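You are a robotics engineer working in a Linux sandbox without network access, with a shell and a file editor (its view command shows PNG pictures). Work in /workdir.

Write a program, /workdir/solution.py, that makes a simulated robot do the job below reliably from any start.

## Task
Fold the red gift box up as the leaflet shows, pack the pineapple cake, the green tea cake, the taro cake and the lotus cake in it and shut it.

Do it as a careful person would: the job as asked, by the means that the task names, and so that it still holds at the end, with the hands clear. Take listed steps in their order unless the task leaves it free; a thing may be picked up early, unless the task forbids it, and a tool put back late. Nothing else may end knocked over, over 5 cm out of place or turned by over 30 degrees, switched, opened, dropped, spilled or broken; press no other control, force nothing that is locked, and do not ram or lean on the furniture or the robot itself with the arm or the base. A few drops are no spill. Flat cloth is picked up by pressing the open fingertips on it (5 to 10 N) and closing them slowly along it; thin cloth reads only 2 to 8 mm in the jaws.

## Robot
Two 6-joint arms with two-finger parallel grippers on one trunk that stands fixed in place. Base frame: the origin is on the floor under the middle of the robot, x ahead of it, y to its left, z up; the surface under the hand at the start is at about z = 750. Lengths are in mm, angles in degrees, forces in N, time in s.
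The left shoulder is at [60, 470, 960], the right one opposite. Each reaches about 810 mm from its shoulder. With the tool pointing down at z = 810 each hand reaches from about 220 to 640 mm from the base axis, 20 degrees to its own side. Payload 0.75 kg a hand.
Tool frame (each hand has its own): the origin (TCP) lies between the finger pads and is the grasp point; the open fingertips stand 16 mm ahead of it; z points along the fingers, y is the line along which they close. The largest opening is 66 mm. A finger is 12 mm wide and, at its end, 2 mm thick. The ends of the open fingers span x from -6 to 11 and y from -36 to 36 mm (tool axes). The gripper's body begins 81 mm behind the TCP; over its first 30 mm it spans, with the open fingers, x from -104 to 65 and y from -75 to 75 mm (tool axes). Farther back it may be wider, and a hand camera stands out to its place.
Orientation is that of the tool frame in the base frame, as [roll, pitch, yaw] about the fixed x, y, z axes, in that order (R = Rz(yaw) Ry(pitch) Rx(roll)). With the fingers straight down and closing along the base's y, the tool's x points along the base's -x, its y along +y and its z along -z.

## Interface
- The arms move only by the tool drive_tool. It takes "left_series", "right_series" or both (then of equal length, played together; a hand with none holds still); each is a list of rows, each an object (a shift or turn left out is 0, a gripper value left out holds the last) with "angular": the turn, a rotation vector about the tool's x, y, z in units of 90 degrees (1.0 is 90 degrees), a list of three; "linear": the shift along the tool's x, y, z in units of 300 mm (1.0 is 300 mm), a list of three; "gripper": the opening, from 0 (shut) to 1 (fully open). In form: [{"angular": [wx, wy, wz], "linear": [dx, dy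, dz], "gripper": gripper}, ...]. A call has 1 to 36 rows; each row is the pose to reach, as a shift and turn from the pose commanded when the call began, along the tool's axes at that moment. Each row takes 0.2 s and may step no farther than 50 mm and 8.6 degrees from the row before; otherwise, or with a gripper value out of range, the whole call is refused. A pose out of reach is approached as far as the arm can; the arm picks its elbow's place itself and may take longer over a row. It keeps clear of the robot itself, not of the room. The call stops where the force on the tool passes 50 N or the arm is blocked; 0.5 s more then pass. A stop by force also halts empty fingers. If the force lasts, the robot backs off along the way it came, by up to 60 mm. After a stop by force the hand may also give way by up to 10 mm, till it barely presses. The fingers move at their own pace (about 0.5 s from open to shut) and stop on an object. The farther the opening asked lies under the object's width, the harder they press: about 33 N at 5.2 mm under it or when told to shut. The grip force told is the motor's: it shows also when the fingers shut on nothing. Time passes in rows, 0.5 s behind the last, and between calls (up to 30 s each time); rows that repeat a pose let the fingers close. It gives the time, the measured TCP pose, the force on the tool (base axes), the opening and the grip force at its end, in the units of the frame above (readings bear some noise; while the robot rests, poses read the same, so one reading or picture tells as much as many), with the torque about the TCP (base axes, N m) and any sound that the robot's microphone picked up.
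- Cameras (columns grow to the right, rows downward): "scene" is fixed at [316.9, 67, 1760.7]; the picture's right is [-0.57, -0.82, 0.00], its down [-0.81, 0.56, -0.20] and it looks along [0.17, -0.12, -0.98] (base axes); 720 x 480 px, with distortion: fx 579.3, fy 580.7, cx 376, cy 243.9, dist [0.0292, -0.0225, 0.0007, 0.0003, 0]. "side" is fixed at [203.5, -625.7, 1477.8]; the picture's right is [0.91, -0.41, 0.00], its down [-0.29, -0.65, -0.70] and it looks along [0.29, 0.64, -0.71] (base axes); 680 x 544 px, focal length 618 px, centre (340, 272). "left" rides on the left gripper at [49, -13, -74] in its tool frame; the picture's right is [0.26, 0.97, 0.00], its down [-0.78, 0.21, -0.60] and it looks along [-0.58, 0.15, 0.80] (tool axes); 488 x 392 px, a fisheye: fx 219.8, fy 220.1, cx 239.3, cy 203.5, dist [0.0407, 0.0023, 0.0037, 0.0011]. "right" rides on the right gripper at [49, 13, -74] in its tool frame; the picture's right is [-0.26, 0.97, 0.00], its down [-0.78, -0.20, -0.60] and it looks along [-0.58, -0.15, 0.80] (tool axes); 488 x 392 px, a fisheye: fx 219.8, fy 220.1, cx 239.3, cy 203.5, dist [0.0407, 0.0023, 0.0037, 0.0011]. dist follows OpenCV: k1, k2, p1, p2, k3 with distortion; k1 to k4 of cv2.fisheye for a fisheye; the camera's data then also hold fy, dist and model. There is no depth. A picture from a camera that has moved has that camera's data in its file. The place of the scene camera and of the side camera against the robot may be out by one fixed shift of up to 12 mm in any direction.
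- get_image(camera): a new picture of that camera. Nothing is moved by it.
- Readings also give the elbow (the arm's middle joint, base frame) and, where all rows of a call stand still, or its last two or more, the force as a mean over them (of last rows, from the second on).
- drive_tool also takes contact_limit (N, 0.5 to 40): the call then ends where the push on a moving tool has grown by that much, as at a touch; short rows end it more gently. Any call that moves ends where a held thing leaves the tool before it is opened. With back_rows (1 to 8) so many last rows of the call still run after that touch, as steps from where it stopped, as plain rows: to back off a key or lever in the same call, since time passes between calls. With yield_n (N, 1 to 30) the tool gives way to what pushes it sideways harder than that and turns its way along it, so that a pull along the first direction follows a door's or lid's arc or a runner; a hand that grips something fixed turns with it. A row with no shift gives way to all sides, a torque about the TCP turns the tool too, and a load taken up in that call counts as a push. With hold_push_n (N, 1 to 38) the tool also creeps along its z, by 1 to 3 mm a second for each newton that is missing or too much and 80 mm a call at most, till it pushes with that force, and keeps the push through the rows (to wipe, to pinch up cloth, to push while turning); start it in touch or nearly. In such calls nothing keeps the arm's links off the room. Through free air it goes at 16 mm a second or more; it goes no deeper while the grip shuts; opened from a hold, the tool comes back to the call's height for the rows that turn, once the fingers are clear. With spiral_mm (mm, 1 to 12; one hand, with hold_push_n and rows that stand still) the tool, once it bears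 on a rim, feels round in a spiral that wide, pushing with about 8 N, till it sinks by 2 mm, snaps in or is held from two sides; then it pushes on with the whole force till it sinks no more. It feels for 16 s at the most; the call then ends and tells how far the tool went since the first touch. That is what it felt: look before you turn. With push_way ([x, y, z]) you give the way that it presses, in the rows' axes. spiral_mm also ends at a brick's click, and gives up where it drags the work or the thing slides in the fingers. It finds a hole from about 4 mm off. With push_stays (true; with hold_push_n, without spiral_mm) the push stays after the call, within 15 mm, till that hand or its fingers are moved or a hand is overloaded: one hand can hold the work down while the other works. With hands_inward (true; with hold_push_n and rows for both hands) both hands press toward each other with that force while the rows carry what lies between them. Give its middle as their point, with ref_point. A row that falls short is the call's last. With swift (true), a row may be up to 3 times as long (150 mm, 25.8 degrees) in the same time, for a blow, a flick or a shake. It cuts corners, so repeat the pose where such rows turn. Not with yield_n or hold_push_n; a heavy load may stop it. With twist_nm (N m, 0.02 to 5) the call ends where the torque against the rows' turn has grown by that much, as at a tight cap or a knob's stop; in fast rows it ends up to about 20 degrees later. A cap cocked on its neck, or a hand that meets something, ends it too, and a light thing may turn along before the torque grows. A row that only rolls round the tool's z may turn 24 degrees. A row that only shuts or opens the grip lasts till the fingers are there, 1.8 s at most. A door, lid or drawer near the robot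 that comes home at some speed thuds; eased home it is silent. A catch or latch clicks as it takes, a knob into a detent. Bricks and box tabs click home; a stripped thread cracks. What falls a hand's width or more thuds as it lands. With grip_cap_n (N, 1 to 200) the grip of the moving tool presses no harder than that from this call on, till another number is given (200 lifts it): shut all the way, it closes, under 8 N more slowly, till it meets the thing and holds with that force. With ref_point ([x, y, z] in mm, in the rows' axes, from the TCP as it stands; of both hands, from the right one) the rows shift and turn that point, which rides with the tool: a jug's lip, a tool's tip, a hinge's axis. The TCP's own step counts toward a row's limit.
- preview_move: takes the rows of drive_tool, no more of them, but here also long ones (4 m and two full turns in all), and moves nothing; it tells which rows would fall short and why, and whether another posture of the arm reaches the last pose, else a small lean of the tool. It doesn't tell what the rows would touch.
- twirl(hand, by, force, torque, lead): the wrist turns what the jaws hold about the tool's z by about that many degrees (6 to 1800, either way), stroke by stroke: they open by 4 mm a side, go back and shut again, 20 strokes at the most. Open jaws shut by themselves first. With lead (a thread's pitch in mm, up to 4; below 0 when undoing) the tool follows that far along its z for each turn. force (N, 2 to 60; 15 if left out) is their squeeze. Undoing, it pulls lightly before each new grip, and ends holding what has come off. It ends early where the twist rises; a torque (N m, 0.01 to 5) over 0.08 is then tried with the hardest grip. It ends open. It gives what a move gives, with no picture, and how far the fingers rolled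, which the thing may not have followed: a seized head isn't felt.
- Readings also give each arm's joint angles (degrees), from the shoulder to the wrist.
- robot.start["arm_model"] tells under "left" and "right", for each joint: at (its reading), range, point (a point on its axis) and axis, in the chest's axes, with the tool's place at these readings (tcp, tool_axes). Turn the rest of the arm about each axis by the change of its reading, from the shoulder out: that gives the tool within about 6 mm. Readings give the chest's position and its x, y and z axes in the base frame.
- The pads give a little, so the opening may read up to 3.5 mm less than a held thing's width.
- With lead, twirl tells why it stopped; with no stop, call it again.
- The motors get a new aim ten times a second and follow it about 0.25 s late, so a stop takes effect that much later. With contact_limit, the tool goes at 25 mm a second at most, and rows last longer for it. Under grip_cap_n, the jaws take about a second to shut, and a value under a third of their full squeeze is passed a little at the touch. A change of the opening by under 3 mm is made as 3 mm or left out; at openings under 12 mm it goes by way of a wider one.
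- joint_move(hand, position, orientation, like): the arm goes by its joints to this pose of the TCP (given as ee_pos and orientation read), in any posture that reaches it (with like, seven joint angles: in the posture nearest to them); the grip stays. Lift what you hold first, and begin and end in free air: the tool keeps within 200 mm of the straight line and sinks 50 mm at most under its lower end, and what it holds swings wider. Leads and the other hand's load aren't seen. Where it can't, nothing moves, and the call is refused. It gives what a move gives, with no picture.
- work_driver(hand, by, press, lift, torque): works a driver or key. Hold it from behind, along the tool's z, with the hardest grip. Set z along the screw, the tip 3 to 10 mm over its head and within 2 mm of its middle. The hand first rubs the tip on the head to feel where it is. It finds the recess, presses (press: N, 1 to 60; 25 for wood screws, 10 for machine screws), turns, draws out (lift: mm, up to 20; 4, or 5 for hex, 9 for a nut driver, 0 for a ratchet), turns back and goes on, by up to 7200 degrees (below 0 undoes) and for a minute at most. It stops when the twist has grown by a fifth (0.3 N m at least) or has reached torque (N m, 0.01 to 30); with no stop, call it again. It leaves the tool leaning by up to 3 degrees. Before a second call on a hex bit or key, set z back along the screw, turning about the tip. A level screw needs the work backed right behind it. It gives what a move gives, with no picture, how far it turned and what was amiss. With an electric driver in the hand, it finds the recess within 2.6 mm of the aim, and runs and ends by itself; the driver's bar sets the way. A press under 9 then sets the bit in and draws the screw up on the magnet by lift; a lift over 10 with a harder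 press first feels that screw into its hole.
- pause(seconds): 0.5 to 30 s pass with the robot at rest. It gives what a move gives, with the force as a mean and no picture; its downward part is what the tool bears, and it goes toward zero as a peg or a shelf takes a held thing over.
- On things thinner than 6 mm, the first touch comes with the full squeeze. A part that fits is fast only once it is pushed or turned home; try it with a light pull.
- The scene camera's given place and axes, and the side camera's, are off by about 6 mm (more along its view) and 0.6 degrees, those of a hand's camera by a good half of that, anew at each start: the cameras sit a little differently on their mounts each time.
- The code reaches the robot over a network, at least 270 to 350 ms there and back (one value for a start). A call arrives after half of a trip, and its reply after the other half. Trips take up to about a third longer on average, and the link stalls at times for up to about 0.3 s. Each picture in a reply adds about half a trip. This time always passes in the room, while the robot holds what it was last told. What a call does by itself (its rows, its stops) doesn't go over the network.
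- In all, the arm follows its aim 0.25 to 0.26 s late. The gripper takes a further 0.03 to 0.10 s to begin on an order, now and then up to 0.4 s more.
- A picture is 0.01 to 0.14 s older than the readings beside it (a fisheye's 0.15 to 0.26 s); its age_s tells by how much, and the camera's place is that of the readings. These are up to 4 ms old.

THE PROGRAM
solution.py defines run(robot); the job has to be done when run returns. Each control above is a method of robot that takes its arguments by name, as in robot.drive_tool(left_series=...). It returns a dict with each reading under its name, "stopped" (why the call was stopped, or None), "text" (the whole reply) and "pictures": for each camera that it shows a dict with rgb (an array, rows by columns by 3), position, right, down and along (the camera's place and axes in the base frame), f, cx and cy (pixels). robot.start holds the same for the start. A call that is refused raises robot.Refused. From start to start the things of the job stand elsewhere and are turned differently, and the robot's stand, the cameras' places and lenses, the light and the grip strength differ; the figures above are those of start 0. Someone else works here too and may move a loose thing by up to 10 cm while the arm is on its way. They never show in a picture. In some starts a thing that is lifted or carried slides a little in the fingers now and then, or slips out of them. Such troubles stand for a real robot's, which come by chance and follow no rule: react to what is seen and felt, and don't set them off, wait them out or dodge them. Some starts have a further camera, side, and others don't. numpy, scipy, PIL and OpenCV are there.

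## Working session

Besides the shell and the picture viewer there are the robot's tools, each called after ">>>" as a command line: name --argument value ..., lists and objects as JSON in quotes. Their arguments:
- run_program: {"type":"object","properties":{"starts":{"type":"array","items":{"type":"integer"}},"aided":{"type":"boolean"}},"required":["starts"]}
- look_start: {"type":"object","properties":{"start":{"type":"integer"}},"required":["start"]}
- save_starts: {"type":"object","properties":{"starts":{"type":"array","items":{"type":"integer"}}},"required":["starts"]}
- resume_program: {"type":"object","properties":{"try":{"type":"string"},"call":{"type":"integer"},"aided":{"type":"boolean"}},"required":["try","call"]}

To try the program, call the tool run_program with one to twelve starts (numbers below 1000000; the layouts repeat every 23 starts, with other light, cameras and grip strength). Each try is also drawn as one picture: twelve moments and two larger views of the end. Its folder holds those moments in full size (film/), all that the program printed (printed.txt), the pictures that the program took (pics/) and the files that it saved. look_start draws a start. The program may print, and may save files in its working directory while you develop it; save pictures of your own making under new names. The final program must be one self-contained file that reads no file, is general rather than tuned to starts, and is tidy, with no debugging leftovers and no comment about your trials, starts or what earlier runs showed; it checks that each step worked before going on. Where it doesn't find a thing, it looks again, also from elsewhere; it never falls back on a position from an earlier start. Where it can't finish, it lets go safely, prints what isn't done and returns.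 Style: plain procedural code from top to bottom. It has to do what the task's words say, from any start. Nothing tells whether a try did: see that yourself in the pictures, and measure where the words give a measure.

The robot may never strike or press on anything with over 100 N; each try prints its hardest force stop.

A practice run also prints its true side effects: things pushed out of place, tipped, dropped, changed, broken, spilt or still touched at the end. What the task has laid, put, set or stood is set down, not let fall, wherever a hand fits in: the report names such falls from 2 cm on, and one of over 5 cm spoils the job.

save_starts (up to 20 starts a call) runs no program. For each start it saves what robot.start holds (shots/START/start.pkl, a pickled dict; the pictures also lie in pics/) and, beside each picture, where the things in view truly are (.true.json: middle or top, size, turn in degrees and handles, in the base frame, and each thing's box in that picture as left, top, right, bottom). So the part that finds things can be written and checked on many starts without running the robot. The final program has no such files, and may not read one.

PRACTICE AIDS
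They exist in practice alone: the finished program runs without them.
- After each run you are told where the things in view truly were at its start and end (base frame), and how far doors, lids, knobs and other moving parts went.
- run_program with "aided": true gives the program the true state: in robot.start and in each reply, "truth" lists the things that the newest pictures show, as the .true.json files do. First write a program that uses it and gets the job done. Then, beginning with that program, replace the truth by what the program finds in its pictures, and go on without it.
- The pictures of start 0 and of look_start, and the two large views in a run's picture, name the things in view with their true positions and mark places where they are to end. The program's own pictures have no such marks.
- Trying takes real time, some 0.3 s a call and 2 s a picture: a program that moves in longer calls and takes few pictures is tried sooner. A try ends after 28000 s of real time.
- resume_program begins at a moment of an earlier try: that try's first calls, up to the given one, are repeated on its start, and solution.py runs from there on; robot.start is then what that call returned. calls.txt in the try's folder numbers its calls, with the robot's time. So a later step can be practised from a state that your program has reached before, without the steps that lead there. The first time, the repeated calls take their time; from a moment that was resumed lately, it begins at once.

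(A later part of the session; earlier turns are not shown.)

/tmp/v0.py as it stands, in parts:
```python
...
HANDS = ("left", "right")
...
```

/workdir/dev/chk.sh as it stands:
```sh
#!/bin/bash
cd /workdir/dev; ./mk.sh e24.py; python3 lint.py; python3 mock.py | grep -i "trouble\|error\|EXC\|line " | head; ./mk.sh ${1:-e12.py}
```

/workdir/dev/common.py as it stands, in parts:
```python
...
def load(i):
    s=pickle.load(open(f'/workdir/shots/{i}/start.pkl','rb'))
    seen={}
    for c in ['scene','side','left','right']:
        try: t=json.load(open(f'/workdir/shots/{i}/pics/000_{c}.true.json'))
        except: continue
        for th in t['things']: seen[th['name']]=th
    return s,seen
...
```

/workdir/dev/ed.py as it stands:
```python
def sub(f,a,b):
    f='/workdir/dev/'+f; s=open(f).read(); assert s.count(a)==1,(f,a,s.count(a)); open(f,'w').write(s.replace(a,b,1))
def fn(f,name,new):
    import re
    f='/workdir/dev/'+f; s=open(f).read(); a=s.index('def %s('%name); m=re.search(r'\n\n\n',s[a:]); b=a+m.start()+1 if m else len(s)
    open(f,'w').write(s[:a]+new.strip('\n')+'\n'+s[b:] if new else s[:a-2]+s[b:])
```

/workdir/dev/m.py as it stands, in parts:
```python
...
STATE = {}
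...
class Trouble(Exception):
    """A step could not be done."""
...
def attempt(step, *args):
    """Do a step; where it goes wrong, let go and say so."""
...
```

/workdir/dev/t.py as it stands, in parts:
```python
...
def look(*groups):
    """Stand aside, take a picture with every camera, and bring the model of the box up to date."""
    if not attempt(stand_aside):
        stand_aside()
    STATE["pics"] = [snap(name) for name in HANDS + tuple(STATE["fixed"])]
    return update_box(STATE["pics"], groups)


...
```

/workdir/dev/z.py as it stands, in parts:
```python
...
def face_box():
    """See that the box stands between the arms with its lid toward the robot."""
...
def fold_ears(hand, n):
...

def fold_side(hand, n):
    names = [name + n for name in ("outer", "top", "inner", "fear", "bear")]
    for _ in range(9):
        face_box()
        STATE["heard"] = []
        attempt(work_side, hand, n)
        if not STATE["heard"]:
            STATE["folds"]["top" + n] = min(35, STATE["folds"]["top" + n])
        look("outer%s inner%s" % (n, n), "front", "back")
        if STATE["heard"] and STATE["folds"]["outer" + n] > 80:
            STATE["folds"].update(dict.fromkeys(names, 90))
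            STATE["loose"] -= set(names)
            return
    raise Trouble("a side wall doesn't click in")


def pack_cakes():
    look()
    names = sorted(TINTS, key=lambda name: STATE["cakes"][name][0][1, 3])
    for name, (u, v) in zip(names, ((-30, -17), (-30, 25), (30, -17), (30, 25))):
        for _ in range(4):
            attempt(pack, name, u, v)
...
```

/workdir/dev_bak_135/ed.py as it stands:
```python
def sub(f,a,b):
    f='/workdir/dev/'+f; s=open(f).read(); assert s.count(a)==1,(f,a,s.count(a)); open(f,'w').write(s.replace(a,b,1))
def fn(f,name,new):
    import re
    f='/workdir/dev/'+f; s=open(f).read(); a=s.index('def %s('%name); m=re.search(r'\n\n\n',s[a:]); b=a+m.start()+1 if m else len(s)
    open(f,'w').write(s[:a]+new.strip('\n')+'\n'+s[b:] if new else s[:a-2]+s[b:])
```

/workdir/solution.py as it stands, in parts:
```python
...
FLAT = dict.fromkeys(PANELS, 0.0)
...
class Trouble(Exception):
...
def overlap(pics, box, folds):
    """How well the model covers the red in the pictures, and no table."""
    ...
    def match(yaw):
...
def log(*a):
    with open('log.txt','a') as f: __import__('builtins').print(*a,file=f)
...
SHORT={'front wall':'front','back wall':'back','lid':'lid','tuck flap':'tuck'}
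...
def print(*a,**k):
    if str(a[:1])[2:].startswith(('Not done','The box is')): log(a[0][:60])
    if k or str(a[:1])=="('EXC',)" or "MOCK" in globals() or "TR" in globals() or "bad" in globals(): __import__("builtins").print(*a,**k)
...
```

View /workdir/v/m.png

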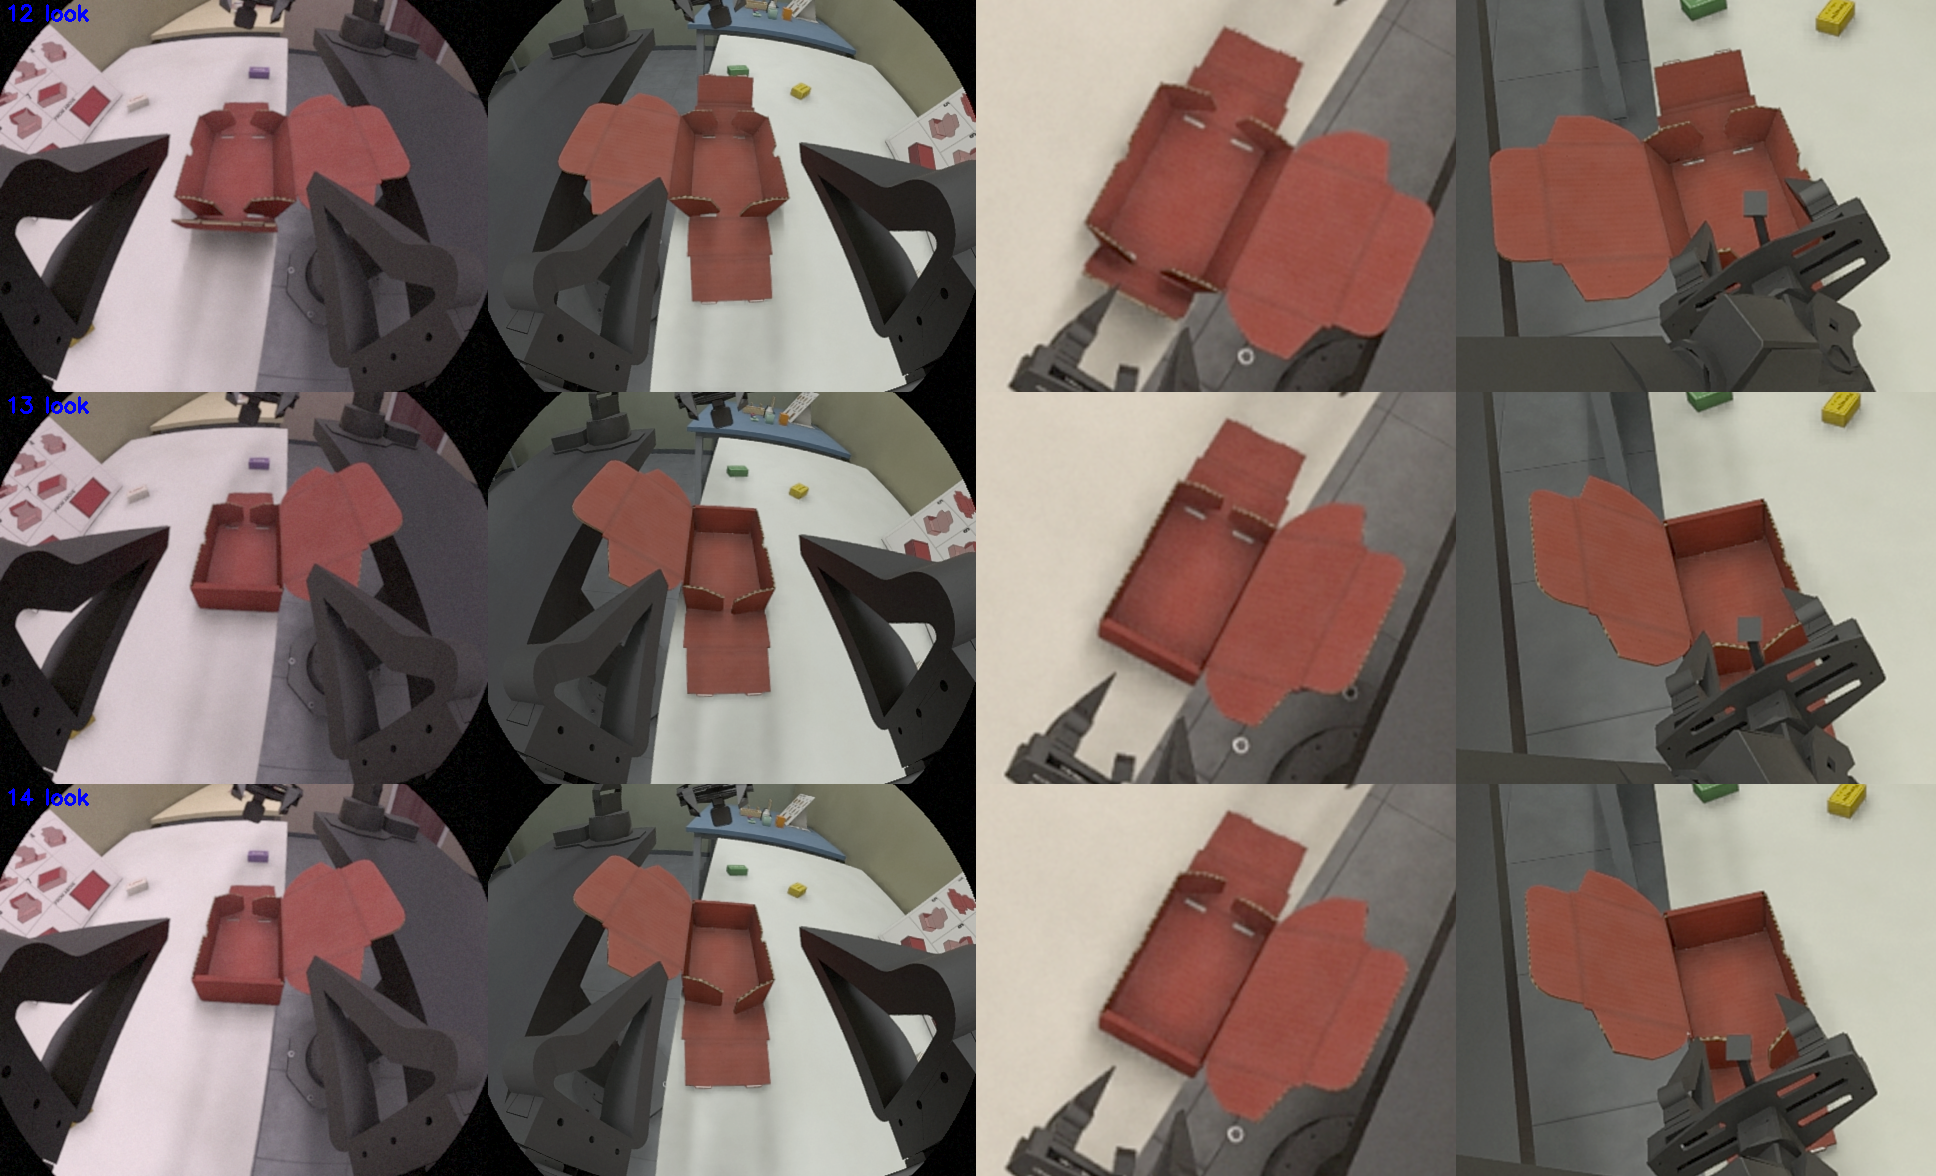

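```bash
cd /workdir/dev; cat > an52.py <<'E'
import glob,re,os
exec(open('/workdir/solution.py').read())
import builtins; print=builtins.print
R=[]
for f in sorted(glob.glob('/workdir/runs/*/log.txt')):
    d=os.path.dirname(f)
    if int(f.split('/')[3][:3])<110: continue
    step=None
    for l in open(f).read().splitlines():
        if l.startswith('>>') and len(l.split())>2 and l.split()[1]!='w': step=l.split()[2:]; rolled=False
        if l.startswith('>> w') or 'heard' in l: rolled=True
        m=re.match(r'#(\d+) look',l)
        if m and step and step[0]=='work_side':
            try: pics,T,st,_,ex=pickle.load(open(d+'/pk%02d.pkl'%int(m[1]),'rb'))
            except Exception: continue
            n=step[2]; step=None; t={SHORT[k[13:]]:v['now'] for k,v in T.items() if 'now' in v}
            if t.get('inner'+n,0)<40 or t.get('outer'+n,0)<25: continue
            names=[x+n for x in('outer','top','inner','fear','bear')]; fo={**FLAT,**st['folds']}
            a=overlap(pics,st['box'],fo); la={**fo,**dict.fromkeys(names,90),'front':90,'back':90,'lid':fo['lid']+fo['back']-90}
            b=overlap(pics,st['box'],{**fo,**dict.fromkeys(names,90)})
            R.append((t['outer'+n]>80,d[14:],n,[round(t.get(x,0)) for x in names[:3]],[round(fo[x]) for x in names[:3]],round(fo['front']),round(fo['back']),round(1000*(a-b))))
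print('latched est outer',sorted(r[4][0] for r in R if r[0])); print('d',sorted(r[-1] for r in R if r[0]))
for r in R:
    if not r[0] or r[3][1]<76: print(*r)
E
python3 an52.py
```

```text
latched est outer [75, 77, 78, 89, 89, 89, 89, 89, 89, 89, 89, 89, 89, 90, 90, 90, 90, 90, 90, 90, 90, 90, 90, 90, 90, 90, 90, 90, 90, 90, 90, 90, 90, 90, 90, 90, 90, 90, 90, 90, 90, 90, 90, 90, 90, 90, 90, 90, 90, 90, 90, 90, 90, 90, 90, 91, 91, 91, 91, 91, 91, 91, 91, 91]
d [-2, -1, -1, -1, -1, -1, 0, 0, 0, 0, 0, 0, 0, 0, 0, 0, 0, 0, 0, 0, 0, 0, 0, 0, 0, 0, 0, 0, 0, 0, 0, 0, 0, 0, 0, 0, 0, 0, 0, 0, 0, 0, 0, 0, 0, 0, 0, 0, 0, 0, 0, 0, 0, 0, 0, 0, 0, 0, 0, 0, 0, 1, 1, 1]
False 140_start1003 + [52, 41, 72] [53, 35, 81] 80 76 21
False 140_start1003 + [52, 41, 72] [53, 35, 81] 80 76 22
False 146_start1027 + [52, 39, 74] [53, 35, 77] 82 77 23
False 146_start1027 + [52, 39, 74] [53, 35, 77] 82 77 25
False 146_start1027 + [52, 39, 74] [53, 35, 77] 82 77 23
False 146_start1029 + [49, 39, 72] [49, 35, 78] 82 77 26
False 146_start1029 + [49, 39, 72] [49, 35, 77] 82 77 26
False 146_start1029 + [49, 39, 72] [50, 35, 77] 82 77 26
False 146_start1029 + [49, 39, 72] [49, 35, 78] 82 77 26
False 146_start1029 + [49, 37, 72] [49, 35, 74] 81 77 24
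False 146_start1029 + [49, 33, 73] [49, 35, 68] 82 77 19
```

```bash
cd /workdir/dev; for f in /workdir/runs/1{46,67}*/log.txt; do grep -B3 "fold_side right" $f | grep "^look" | grep -o "[bf]ear-=[0-9]*" | tr '\n' ' '; echo -n "| "; done; echo; cat m.py p.py l.py
```

```text
bear-=83 fear-=85 | bear-=82 fear-=78 | bear-=83 fear-=80 | bear-=82 fear-=82 | bear-=82 fear-=82 | bear-=82 fear-=79 | bear-=82 fear-=79 | bear-=82 fear-=79 | | bear-=82 fear-=79 | | bear-=82 fear-=82 | | bear-=84 fear-=79 | bear-=82 fear-=83 | bear-=82 fear-=81 | bear-=86 fear-=77 | bear-=83 fear-=82 | bear-=82 fear-=81 | bear-=83 fear-=83 | 


# ---------------------------------------------------------------- moving the arms

TIP = shift(2.5, 0, 16)
MASSES = [(1, 0.79, [20, 0, 226]), (2, 0.32, [0, 0, 106]), (3, 0.41, [0, 0, 251]), (4, 0.12, [0, 0, 47]),
          (5, 0.85, [-17, 0, 109])]
STIFFNESS = np.array([75.0, 340.0, 270.0, 70.0, 90.0, 15.0])
SAG = np.radians([0, 0.145, 0.09, 0.4, 0.3, 0])
DRAG = np.radians([0.16, 0.33, 0.42, 0.2, 0.2, 0.25])
DRAG_BY_LOAD = np.radians([0, 0.058, 0, 0, 0, 0])
HOME = np.radians([10, -5, 95, 0, 80, 0])
LOWEST = np.radians([-100, -95, 16, -160, 7, -165])
HIGHEST = np.radians([120, 67, 170, 160, 120, 165])

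STATE = {}
ARM = {}


class Trouble(Exception):
    """A step could not be done."""


def jacobian(hand, q, point=None, frames=None):
    """Shift (mm) and turn of a point on the arm for each radian of each joint."""
    frames = frames or links(hand, q)
    point = (frames[6] @ TIP)[:3, 3] if point is None else point
    lines = np.array([frames[i][:3, 1] if i in (1, 2, 4) else -SIDE[hand] * frames[i][:3, 2] for i in range(6)])
    return np.c_[np.cross(lines, point - np.array([F[:3, 3] for F in frames[:6]])), lines].T


def weight_torque(hand, q):
    frames = links(hand, q)
    return sum(-9.81e-3 * mass * jacobian(hand, q, apply(frames[k], at), frames)[2] * (np.arange(6) <= k)
               for k, mass, at in MASSES)


def tip_pose(hand, q=None):
    """Where the fingertips truly are."""
    arm = ARM[hand]
    return arm["base"] @ links(hand, (arm["q"] if q is None else q) + arm["offsets"])[6] @ TIP


def joints_for(hand, T):
    q = solve_joints(hand, inv(ARM[hand]["base"]) @ T @ inv(TIP))
    if q is None or np.any(q < LOWEST) or np.any(q > HIGHEST):
        raise Trouble("a place is out of the %s hand's reach %s" % (hand, q is not None and np.degrees(q)))
    return q - ARM[hand]["offsets"]


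def note(reply):
    STATE["reply"] = reply
    for hand in HANDS:
        q = read_joints(reply, hand)
        miss = read_pose(reply, hand)[:3, 3] - links(hand, q)[6][:3, 3]
        J = jacobian(hand, q)[:3]
        ARM[hand]["q"] = q + J.T @ np.linalg.solve(J @ J.T + 1e4 * np.eye(3), miss)
    return reply


def jump(hand, q):
    """Go to a posture by the joints. This also makes the commanded pose known again."""
    T = links(hand, q)[6]
    note(STATE["robot"].joint_move(hand=hand, position=T[:3, 3].tolist(),
                                   orientation=Rot.from_matrix(T[:3, :3]).as_euler("xyz", degrees=True).tolist()))
    ARM[hand].update(command=T, wanted=q, aim=tip_pose(hand, q), lean=np.zeros(6), trim=np.zeros(6), force=np.zeros(3),
                     guessed=False)


def command_for(hand, T, force):
    """The pose to command so that the soft arm, with its sag and friction, gets to T and pushes there."""
    arm = ARM[hand]
    q = joints_for(hand, T)
    load = weight_torque(hand, q)
    arm["lean"] = np.clip(arm["lean"] + (q - arm["wanted"]) / np.radians(0.1), -1, 1)
    arm.update(wanted=q, aim=T, force=force)
    push = jacobian(hand, q)[:3].T @ force / 1000 / STIFFNESS
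    return links(hand, q - SAG * load + arm["lean"] * (DRAG + DRAG_BY_LOAD * np.abs(load)) + push + arm["trim"])[6]


def blend(A, B, t):
    step = untwist(inv(A) @ B)
    return A @ twist(step * t)


def send(commands, **options):
    """Play lists of (commanded pose, opening), one list a hand. Card that gives way in the jaws doesn't end them."""
    count = max(len(rows) for rows in commands.values())
    queue = [{hand: rows[min(i, len(rows) - 1)] for hand, rows in commands.items()} for i in range(count)]
    while queue:
        part, series = [], {hand + "_series": [] for hand in queue[0]}
        last = {hand: ARM[hand]["command"] for hand in queue[0]}
        while queue and len(part) < 36:
            steps = [untwist(inv(last[hand]) @ queue[0][hand][0]) for hand in last]
            n = 1 + int(max(max(np.linalg.norm(v[:3]) / 45, np.linalg.norm(v[3:]) / np.radians(8)) for v in steps))
            row = {hand: (blend(last[hand], T, 1 / n), grip) for hand, (T, grip) in queue[0].items()}
            ways = {hand: untwist(inv(ARM[hand]["command"]) @ row[hand][0]) / np.repeat([300, np.pi / 2], 3) for hand in last}
            if max(np.linalg.norm(v.reshape(2, 3), axis=1).max() for v in ways.values()) > 0.97:
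                break
            for hand, v in ways.items():
                series[hand + "_series"].append({"linear": v[:3].tolist(), "angular": v[3:].tolist(), "gripper": float(row[hand][1] / 66)})
                last[hand] = row[hand][0]
            part.append(row)
            queue = queue[n == 1:]
        reply = note(STATE["robot"].drive_tool(**series, **options))
        STATE["heard"] += [line for line in reply["text"].splitlines() if "click" in line]
        for hand in last:
            ARM[hand]["command"], ARM[hand]["grip"] = part[-1][hand]
        if reply["stopped"]:
            held = {hand: (arm["command"], arm["grip"]) for hand, arm in ARM.items()}
            for hand, arm in ARM.items():
                arm.update(command=links(hand, arm["q"] - SAG * weight_torque(hand, arm["q"]))[6], guessed=True)
            slip = re.search(r"row (\d+).*held thing left", reply["stopped"])
            if STATE["carrying"] or not slip:
                raise Trouble(reply["stopped"])
            queue = [{**held, **row} for row in part[int(slip[1]) - 1:] + queue]


def route(hand, poses, speed=100, grip=None, force=(0, 0, 0)):
    """Commands along straight lines through the given fingertip poses, at a speed in mm/s."""
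    arm = ARM[hand]
    poses = [arm["aim"]] + list(poses)
    steps = [untwist(inv(A) @ B) for A, B in zip(poses, poses[1:])]
    ends = np.cumsum([max(np.linalg.norm(v[:3]), 120 * np.linalg.norm(v[3:]), 1e-6) for v in steps])
    n = max(2, int(np.ceil(ends[-1] / (0.2 * speed))))
    marks = np.linspace(0, ends[-1], n + 1)[1:]
    if ends[-1] / n > 5:
        marks = np.r_[marks[:-1], ends[-1] - np.array([0.35, 0.08, 0]) * ends[-1] / n]
    before, rows = arm["force"], []
    for k, t in enumerate(np.interp(marks, np.r_[0, ends], np.arange(len(poses)))):
        i = min(int(t), len(steps) - 1)
        push = before + (np.asarray(force) - before) * min(1, (k + 1) / 2)
        rows.append((command_for(hand, blend(poses[i], poses[i + 1], t - i), push), arm["grip"] if grip is None else grip))
    return rows


def move(hand, *poses, speed=100, grip=None, force=(0, 0, 0), **options):
    send({hand: route(hand, poses or [ARM[hand]["aim"]], speed, grip, force)}, **options)


def settle(hand, within=1.0):
    """In free air, work off what friction has left between the fingertips and their aim."""
    arm = ARM[hand]
    for _ in range(3):
        if np.linalg.norm(tip_pose(hand)[:3, 3] - arm["aim"][:3, 3]) < within:
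            break
        miss = arm["wanted"] - arm["q"]
        off = np.abs(miss) * np.linalg.norm(jacobian(hand, arm["q"])[:3], axis=0) > 0.4 * within
        behind = off & (miss * arm["lean"] > 0) & (np.abs(arm["lean"]) > 0.9)
        arm["trim"] = np.clip(arm["trim"] + np.where(behind, miss, 0), -0.01, 0.01)
        arm["lean"] = np.where(off, np.sign(miss), arm["lean"])
        move(hand)


def swing(hand, q, grip=None):
    """Commands that take the arm to a posture by its joints, without letting the fingertips dip on the way."""
    start = ARM[hand]["wanted"]
    poses = [tip_pose(hand, between) for between in np.linspace(start, q, 2 + int(np.max(np.abs(q - start)) / np.radians(5)))]
    lowest = min(poses[0][2, 3], poses[-1][2, 3], 900)
    ARM[hand]["trim"] = np.zeros(6)
    return route(hand, [shift(0, 0, max(0, lowest - T[2, 3])) @ T for T in poses[1:]], 170, grip)


def straight(hand, T):
    """Poses on the straight line to T, turned the way round that the wrist can go."""
    ends = ARM[hand]["aim"][:3, 3], T[:3, 3]
    postures = np.linspace(ARM[hand]["wanted"], joints_for(hand, T), 9)
    return [pose(tip_pose(hand, q)[:3, :3], p) for q, p in zip(postures, np.linspace(*ends, 9))]


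def recover():
    """Let go, draw both hands back from whatever they touch, and take up the home posture."""
    for hand in HANDS:
        ARM[hand].update(wanted=ARM[hand]["q"], aim=tip_pose(hand), force=np.zeros(3))
    if STATE["carrying"]:
        (hand, T), STATE["carrying"] = STATE["carrying"], None
        with contextlib.suppress(Trouble, STATE["robot"].Refused):
            if note(STATE["robot"].pause(seconds=2.5))[hand + "_grip_width"] > 15:
                move(hand, shift(0, 0, 75 + (T - tip_pose(hand))[2, 3]) @ tip_pose(hand))
                move(hand, *straight(hand, shift(0, 0, 75) @ T), T)
    widths = {hand: STATE["reply"][hand + "_grip_width"] for hand in HANDS}
    for back in (0, 70):
        for hand in HANDS:
            with contextlib.suppress(Trouble, STATE["robot"].Refused):
                T = ARM[hand]["aim"]
                if T[2, 3] < 960:
                    move(hand, shift(0, 0, 2 + back / 3) @ T @ shift(0, 0, -back), grip=min(66, widths[hand] + 22) * (widths[hand] > 0.7))
    for hand in HANDS:
        jump(hand, HOME)
    send({hand: swing(hand, HOME, 66) for hand in HANDS}, grip_cap_n=200)


def attempt(step, *args):
    """Do a step; where it goes wrong, let go and say so."""
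    try:
        step(*args)
        return True
    except (Trouble, STATE["robot"].Refused) as why:
        print("%s: %s" % (step.__name__, why))
        recover()
        return False


def begin(robot):
    STATE.update(robot=robot, heard=[], fixed={}, views=[], folds=dict(FLAT), loose=set(), cakes={}, carrying=None)
    for hand in HANDS:
        mount = inv(read_pose(robot.start, hand) @ TIP) @ camera_pose(robot.start["pictures"][hand])
        ARM[hand] = dict(base=np.eye(4), offsets=np.zeros(6), given_mount=mount, mount=mount, grip=66.0)
    for name in ("scene", "side"):
        if name in robot.start["pictures"]:
            STATE["fixed"][name] = camera_pose(robot.start["pictures"][name])
    for hand in HANDS:
        jump(hand, HOME)


# ---------------------------------------------------------------- the cakes

FACES = [(54.0, 33.0, 22.0), (54.0, 22.0, 33.0), (33.0, 22.0, 54.0)]


def patch(pic, frame, half):
    """Logarithm of the picture on a frame's xy plane, one cell a millimetre."""
    X, Y = np.mgrid[-half:half + 1, -half:half + 1]
    at = project(pic, apply(inv(pic["pose"]) @ frame, np.stack([X, Y, 0 * X], -1))).astype(np.float32)
    return np.log(cv2.remap(redness(pic)[1], at[..., 0], at[..., 1], cv2.INTER_LINEAR, borderMode=cv2.BORDER_REPLICATE) + 0.1)


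def fit_face(pic, xy, size, reach=22):
    """The best match of a carton's top face near a place: how sharply the colour changes all round it, and its pose."""
    a, b, half = int(size[0]), int(size[1]), reach + 32
    long, short = (a - 4) // 2 | 1, (b - 4) // 2 | 1

    def match(yaw):
        frame = level(*xy, STATE["box"][2, 3] + size[2], np.radians(yaw))
        image = cv2.GaussianBlur(patch(pic, frame, half), (0, 0), 0.8)
        image -= 0.8 * image.mean(2, keepdims=True)
        ends = np.linalg.norm(cv2.blur(np.gradient(image, axis=0), (short, 1)), axis=2)
        sides = np.linalg.norm(cv2.blur(np.gradient(image, axis=1), (1, long)), axis=2)
        edges = [np.roll(ends, (k, s * (short // 2)), (0, 1)) for k in (a // 2, a // 2 - a) for s in (1, -1)]
        edges += [np.roll(sides, (s * (long // 2), k), (0, 1)) for k in (b // 2, b // 2 - b) for s in (1, -1)]
        score = (8 / np.sum(1 / (np.array(edges) + 1e-6), 0))[32:-32, 32:-32]
        i, j = np.unravel_index(np.argmax(score), score.shape)
        return score[i, j], yaw, frame @ shift(i - reach + a % 2 / 2, j - reach + b % 2 / 2, 0)

    yaw = max(map(match, range(0, 180, 5)), key=FIRST)[1]
    return max(map(match, range(yaw - 3, yaw + 4)), key=FIRST)[::2]


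def tint(pic, top, size):
    """Colour of a top face against the table round it: red and blue over green, and brightness."""
    image = patch(pic, top, 55)
    a, b = int(size[0] / 2) - 3, int(size[1] / 2) - 3
    ring = np.vstack([image[0], image[-1], image[:, 0], image[:, -1]])
    table = np.median(ring[ring.min(1) >= np.median(ring.min(1))], 0)
    r, g, b = np.mean(image[55 - a:56 + a, 55 - b:56 + b], (0, 1)) - table
    return np.array([r - g, b - g, g])


TINTS = {"pineapple": (0.16, -0.92), "green tea": (-0.29, -0.38), "taro": (0.16, 0.33), "lotus": (0.06, -0.025)}


def check_cake(pic, name, xy, reach=22):
    """The named cake near a place in a picture: the sharpness of its edges, its top face and its size; None if it isn't there."""
    found = []
    for size in FACES:
        sharpness, top = fit_face(pic, xy, size, reach)
        colour = tint(pic, top, size)
        odd = np.log(complex(*colour[:2]) / complex(*TINTS[name]) + 1e-9)
        if sharpness > 0.006 and abs(odd.real) < 1.1 and abs(odd.imag) < 0.5 + 0.04 / np.hypot(*TINTS[name]) and colour[2] > -1.1:
            found.append((sharpness * (1 if size == FACES[0] else 0.6), top, size))
    return max(found, key=FIRST, default=None)


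def confirm_cake(pics, name, xy):
    """Like check_cake, for the fit that the other pictures bear out best, and with the sum of their sharpness."""
    fits = sorted(filter(None, (check_cake(pic, name, xy, 14) for pic in pics)), key=FIRST)
    backed = [(sum(sharpness for sharpness, T, faces in fits[:i] if faces == size and alike(T, top, 9)), top, size)
              for i, (_, top, size) in enumerate(fits)]
    return max(backed, key=FIRST, default=(0, None, None))


def alike(A, B, within):
    """Whether two poses of a cake's top face are nearly the same."""
    return np.linalg.norm((A - B)[:2, 3]) < within and abs(A[:2, 0] @ B[:2, 0]) > 0.975


def spot_cakes(pics):
    """For each cake, the places where the pictures agree on a blot of its tint, the likeliest first."""
    sums, count = dict.fromkeys(TINTS, 0), 0.3
    for pic in pics:
        red, even = (from_above(pic, image, STATE["box"][2, 3] + 18, 3.0) for image in redness(pic))
        seen = even.max(2) > 0.35
        card = cv2.dilate(cv2.erode(np.uint8(red > 0.2), np.ones((4, 4))), np.ones((11, 11))) > 0
        chroma = np.log((even[..., ::2] + 0.1) / (even[..., 1:2] + 0.1)) * (seen & ~card)[..., None]
        table = [cv2.medianBlur(np.uint8(np.clip(128 + 400 * chroma[..., k], 0, 255)), 35) / 400 - 0.32 for k in (0, 1)]
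        for name, colour in TINTS.items():
            share = (chroma[..., 0] - table[0] + 1j * (chroma[..., 1] - table[1])) / complex(*colour)
            blot = np.clip(share.real - min(0.7, 4 * np.hypot(*colour)) * np.abs(share.imag), -1, 1) * (seen & ~card) * np.where(np.abs(share) < 6, 1, -1)
            sums[name] += seen * (cv2.blur(blot, (11, 11)) - 2 * np.abs(cv2.blur(blot, (35, 35))))
        count += seen
    places = {}
    for name in TINTS:
        score = cv2.GaussianBlur(sums[name] / count, (0, 0), 1.5)
        peaks = np.argwhere((score == cv2.dilate(score, np.ones((21, 21)))) & (score > 0.1))
        spots = [3.0 * at - [0, 750] for at in sorted(peaks, key=lambda at: -score[tuple(at)])]
        places[name] = [xy for xy in spots if 200 < xy[0] < 760 and abs(xy[1]) < 650][:6]
    return places


def find_cakes(names):
    """Look the table over, from other places if need be, till the named cakes are found."""
    pics, missing = [], list(names)
    for waists, enough in (((35, 0), 0.025), ((-20, 55), 0.02), ((15, 70), 0.01)):
        for waist in waists:
            for hands in ([HANDS] if waist < 40 else [HANDS[:1], HANDS[1:]]):
                rows = {hand: swing(hand, np.r_[np.radians(waist) * (hand in hands), HOME[1:]], 66) for hand in HANDS}
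                send({hand: rows[hand] + rows[hand][-1:] for hand in HANDS})
                pics += [snap(name) for name in hands + tuple(STATE["fixed"])]
        places = spot_cakes(pics)
        for name in list(missing):
            support, *fit = max((confirm_cake(pics, name, xy) for xy in places[name]), key=FIRST, default=[0])
            if support > enough:
                STATE["cakes"][name] = fit
                missing.remove(name)
        if not missing:
            return pics
    raise Trouble("not found: " + ", ".join(missing))


def choose_grasp(top, packing):
    """The hand and the fingertips' pose on a cake, best on its ends; for packing upright and on its ends."""
    choices = []
    for hand in HANDS:
        for quarter in (1, 3) if packing else range(4):
            for tilt in (0,) if packing else (0, 15, -15, 30, -30, 40, -40):
                grasp = shift(0, 0, -5) @ turn(2, quarter * np.pi / 2) @ turn(1, np.radians(180 + tilt)) @ shift(0, 0, 5 if packing else 9)
                T = top @ grasp
                way = [T, T @ shift(0, 0, -80)] + [shift(6, -6 * SIDE[hand], z) @ T for z in (0, 45)]
                if all(reachable(hand, P) for P in way) and apply(T, HAND_CORNERS[HAND_CORNERS[:, 2] < 0])[:, 2].min() > STATE["box"][2, 3] + 32:
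                    q = joints_for(hand, T)
                    choices.append((abs(tilt) / 15 - 3 * (quarter % 2) + abs(q[5]) / 2 - SIDE[hand] * top[1, 3] / 100, hand, grasp))
    return min(choices, key=FIRST)[1:] if choices else None


def pick(name, packing):
    """Go over a cake, look at it from there, and take it gently; gives the hand and its grasp."""
    for _ in range(5):
        top, size = STATE["cakes"][name]
        choice = choose_grasp(top, packing)
        if choice is None:
            raise Trouble("the %s cake is out of reach" % name)
        hand, grasp = choice
        above = top @ grasp @ shift(0, 0, -80)
        send({hand: swing(hand, joints_for(hand, above), 66), other(hand): swing(other(hand), HOME)})
        settle(hand, 2)
        fit = check_cake(snap(hand), name, top[:2, 3])
        if fit is None:
            find_cakes([name])
            continue
        STATE["cakes"][name] = fit[1:]
        seen = fit[1] @ turn(2, np.pi * (fit[1][:2, 0] @ top[:2, 0] < 0))
        if fit[2] == size and alike(seen, top, 12):
            break
    else:
        raise Trouble("the %s cake doesn't stay in its place" % name)
    move(hand, seen @ grasp @ shift(0, 0, -28))
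    settle(hand)
    move(hand, seen @ grasp, speed=40)
    settle(hand)
    move(hand, grip=0, grip_cap_n=1.5)
    STATE["carrying"] = hand, shift(0, 0, 4) @ seen @ grasp
    move(hand, shift(0, 0, 34) @ seen @ grasp, speed=60)
    if abs(STATE["reply"][hand + "_grip_width"] - np.abs(grasp[:2, 1]) @ size[:2]) > 8:
        raise Trouble("the %s cake isn't in the fingers" % name)
    return hand, grasp


def set_down(hand, T, grip):
    """Lower a cake to a pose and open as it arrives, so that the fingers never bear down on it."""
    move(hand, shift(0, 0, 26) @ T, speed=60)
    settle(hand)
    STATE["carrying"], low = None, shift(0, 0, 2.5) @ T
    send({hand: route(hand, [low], 24) + route(hand, [low], grip=grip)})


def in_the_way(xy, margin=0):
    """Whether a cake there would be met by the blank on its way, or by the hands at work."""
    start, goal = ((T @ MIDDLE)[:2, 3] for T in (STATE["box"], STATE["bench"]))
    return min(np.linalg.norm(np.linspace(start, goal, 12) - xy, axis=1) - np.linspace(265, 290, 12)) < margin


def park(name):
    """Set a cake down on a free place beside the work, within easy reach."""
    hand, grasp = pick(name, False)
    start, size = ARM[hand]["aim"] @ inv(grasp), STATE["cakes"][name][1]
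    others = [top[:2, 3] for key, (top, _) in STATE["cakes"].items() if key != name]
    spots = [np.array([x, SIDE[hand] * y]) for x in range(340, 521, 30) for y in range(300, 581, 35)]
    spots = [xy for xy in spots if not in_the_way(xy, 30) and on_table(xy, 60) and all(np.linalg.norm(xy - p) > 105 for p in others)]
    for xy in sorted(spots, key=lambda xy: xy[0] + abs(xy[1])):
        for spin in np.radians([0, 30, -30, 60, -60, 90, -90, 120, -120]):
            path = [shift(*(t * (xy - start[:2, 3])), 0) @ start @ turn(2, t * spin) for t in np.linspace(0, 1, 9)]
            goal = shift(0, 0, -34) @ path[-1]
            if all(reachable(hand, T @ grasp) for T in path + [goal]) and reachable(hand, goal @ grasp @ shift(0, 0, -65)):
                move(hand, *[T @ grasp for T in path], speed=140)
                set_down(hand, goal @ grasp, 66)
                STATE["cakes"][name] = goal, size
                return release(hand, 66)
    raise Trouble("there is no free place for the %s cake" % name)


def pack(name, u, v):
    """Set a cake down on the floor of the box."""
    if choose_grasp(STATE["cakes"][name][0], True) is None:
        park(name)
    hand = choose_grasp(STATE["cakes"][name][0], True)[0]
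    goal = level(STATE["bench"][0, 3] + 10, 45 * SIDE[hand], STATE["box"][2, 3], np.pi / 2)
    if not reachable(hand, tool([u - 12 * SIDE[hand], v, 90], -UP, [0, 1, 0])):
        bring(goal)
        look()
    hand, grasp = pick(name, True)
    size = STATE["cakes"][name][1]
    goals = [STATE["box"] @ level(u, v, CARD + size[2], yaw) @ grasp for yaw in (0, np.pi)]
    goal = min(goals, key=lambda T: T[0, 0])
    over = shift(0, 0, 70) @ goal
    near = shift(0, SIDE[hand] * 190 - (goal - STATE["box"])[1, 3], 0)
    move(hand, *straight(hand, near @ shift(0, 0, 32) @ goal), near @ over, over, speed=140)
    settle(hand)
    set_down(hand, goal, size[0] + 7)
    STATE["cakes"][name] = goal @ inv(grasp), size
    move(hand, shift(0, 0, 20) @ goal, speed=40)
    move(hand, over, near @ over, grip_cap_n=200)


def packed(u, v):
    """Whether both hands' cameras show a cake at that place in the box."""
    look()
    X, Y = np.mgrid[-20:21:4, -10:11:4]
    points = apply(STATE["box"], np.stack([X + u, Y + v, 0 * X + 23], -1))
    for pic in STATE["pics"][:2]:
        at = project(pic, apply(inv(pic["pose"]), points)).astype(np.float32)
        if np.mean(cv2.remap(redness(pic)[0], at[..., 0], at[..., 1], cv2.INTER_LINEAR) < 0.22) < 0.4:
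            return False
    return True


# ---------------------------------------------------------------- the lid

def lid_frame(panel, **folds):
    return STATE["box"] @ panel_frames({**STATE["folds"], **folds})[panel]


def astride(hand, frame, u, v, slant, off=0.0):
    """The fingertips on either side of a panel's plane, coming from the hand's own side."""
    s, a = SIDE[hand], np.radians(slant)
    return frame @ pose(axes([-s * np.cos(a), -np.sin(a), 0], [0, 45 - slant, 0]), [s * u, v, CARD / 2 + off])


def fold_wing(hand, name):
    """Lead a wing of the upright lid round its crease with one finger, while the other passes behind the lid."""
    def at(angle, radius=32):
        a = np.radians(angle)
        x, off = radius * np.cos(a) + 3.5 * np.sin(a), radius * np.sin(a) - 2 * np.cos(a)
        grip = 42 if angle < 100 else off + np.interp(angle, [120, 150], [8, 2])
        return astride(hand, lid_frame("lid"), 77 + x, 170, 25, off - grip / 2), grip

    start, end = min(STATE["folds"][name], 70) - 28, 157
    go(hand, shift(0, 0, 40) @ at(start, 70)[0], 42)
    move(hand, at(start, 70)[0], at(start)[0])
    settle(hand, 2)
    angles = np.r_[np.linspace(start, end, 22), end, end, np.linspace(end, 88, 8)]
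    send({hand: [(command_for(hand, at(a)[0], 3 * lid_frame(name, **{name: a})[:3, 2]), at(a)[1]) for a in angles]})
    move(hand, ARM[hand]["aim"] @ shift(0, 0, -70))
    STATE["folds"][name] = 90


def work_wing(hand, name):
    """One hand stands the lid upright and holds it across its flat tuck flap; the other folds its wing."""
    holder, rest = other(hand), STATE["folds"]["lid"]
    arc = [astride(holder, lid_frame("lid", lid=a), 5, 193, 78) for a in np.linspace(rest, 0, 6)]
    go(holder, arc[0] @ shift(0, 0, -110), 50)
    move(holder, arc[0])
    move(holder, grip=0)
    move(holder, *arc, speed=70, force=-10 * UP)
    STATE["folds"]["lid"] = 0
    fold_wing(hand, name)
    STATE["folds"]["lid"] = max(rest, -28)
    move(holder, astride(holder, lid_frame("lid"), 5, 193, 78), speed=70, force=-3 * UP)
    move(holder, grip=50)
    move(holder, ARM[holder]["aim"] @ shift(0, 0, -110))


def hold_tray():
    wall = touching("right", [-85, 0, 57], 38)
    go("right", shift(0, -10, 25) @ wall, 0)
    settle("right")
    move("right", wall, speed=30)
    move("right", force=-17 * UP)


def work_tuck():
    """Take the tuck flap by its faces and turn it round its crease."""
    lid, tuck = STATE["folds"]["lid"], STATE["folds"]["tuck"]
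    arc = [astride("left", lid_frame("tuck", lid=a, tuck=b), 0, 221, 68) for a, b in
           np.vstack([np.linspace((lid, tuck), (-48, 108), 10), np.linspace((-48, 108), (-30, 55), 5)])]
    hold_tray()
    go("left", arc[0] @ shift(0, 0, -90), 50)
    move("left", arc[0])
    settle("left", 2)
    move("left", grip=0)
    move("left", *arc, speed=70)
    move("left", grip=40)
    move("left", arc[-1] @ shift(0, 0, -70))
    let_go("right")
    STATE["folds"].update(lid=-30, tuck=50)


def lead_tuck():
    """Draw the lid down with one fingertip on its tuck flap and then the other on its top, and lead the flap in behind the front wall.

    The fingertips work close to the hand that holds the tray, so that the tray doesn't turn."""
    def at(lid, tuck, lean, off=0):
        R = turn(1, np.radians(lean))[:3, :3] @ axes([0, -0.58, -1], [0, -1, 0])
        p, across = apply(lid_frame("tuck", lid=lid, tuck=tuck), [-45, 242, -off]), -R[:, 1] * np.sign(R[0, 1])
        top = lid_frame("lid", lid=max(lid, 56))
        grip = min(66, (top[:3, 3] - p) @ top[:3, 2] / (across @ top[:3, 2])) if lid > 56 else 66
        return pose(R, p + grip / 2 * across + 3 * UP), grip

    lid, tuck = STATE["folds"]["lid"], STATE["folds"]["tuck"]
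    first = at(lid, tuck, 0, 14)[0]
    go("left", shift(0, 0, 70) @ first, 66)
    move("left", first)
    settle("left")
    keys = np.array([(lid, tuck, 0, 0, 0), (min(lid + 35, 54), max(tuck, 62), 0, 0, 0), (56, 85, 6, 3, 1), (59, 109, 14, 4, 2),
                     (59, 109, 14, 4, 2), (70, 106, 16, 4, 2), (75, 103, 14, 0, 4)])
    rows = {hand: [] for hand in HANDS}
    for A, B in zip(keys, keys[1:]):
        for lid, tuck, lean, push, press in np.linspace(A, B, 4 + int(np.abs(B - A).max() / 4))[1:]:
            T, grip = at(lid, tuck, lean)
            rows["left"].append((command_for("left", T, push * lid_frame("tuck", lid=lid, tuck=tuck)[:3, 2] - press * UP), grip))
            rows["right"].append((command_for("right", ARM["right"]["aim"], 0.7 * push * AHEAD - 17 * UP), 0))
    send(rows)


def work_lid():
    """One hand holds the tray while the other tucks the lid in; then the first presses the lid down."""
    hold_tray()
    if STATE["folds"]["lid"] < 68:
        lead_tuck()
    press_lid()


def press_lid():
    shut = touching("right", [-64, -10, 56], 38)
    move("right")
    move("right", shift(0, -26, 38) @ shut, shift(0, 0, 34) @ shut, shift(0, 0, 23) @ shut, speed=50)
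    move("left", ARM["left"]["aim"] @ shift(0, 0, -90), speed=40)
    for z, highest in ((12, 23), (6, 17), (0, 6)):
        move("right", shift(0, 0, z) @ shut, speed=25, force=(z - 12) * UP)
        if (tip_pose("right") - shut)[2, 3] > highest:
            raise Trouble("the lid doesn't go down")
    let_go("right")
    STATE["folds"].update(lid=90, tuck=90)
```

```bash
cd /workdir/dev; cat > /tmp/ed1.py <<'E'
from ed import *
fn('z.py','fold_side','''def fold_side(hand, n):
    """Work on a side till it has clicked and stays upright, or has stayed upright twice; one that isn't caught springs back."""
    names, stood = [name + n for name in ("outer", "top", "inner", "fear", "bear")], False
    for _ in range(9):
        for worker, m in zip(HANDS, "+-"):
            if STATE["folds"]["outer" + m] < 25:
                fold_ears(worker, m)
        face_box()
        STATE["heard"] = []
        attempt(work_side, hand, n)
        if not STATE["heard"]:
            STATE["folds"]["top" + n] = min(35, STATE["folds"]["top" + n])
        look("outer%s inner%s" % (n, n), "front", "back")
        stands = STATE["folds"]["outer" + n] > 68
        if stands and (STATE["heard"] or stood):
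            STATE["folds"].update(dict.fromkeys(names, 90))
            STATE["loose"] -= set(names)
            return
        stood = stands
    raise Trouble("a side wall doesn't click in")
''')
sub('m.py','''reach %s" % (hand, q is not None and np.degrees(q)))''','''reach" % hand)''')
E
PYTHONPATH=. python3 /tmp/ed1.py; ./chk.sh && echo built
```

```text
undefined set() unused set()
built
```

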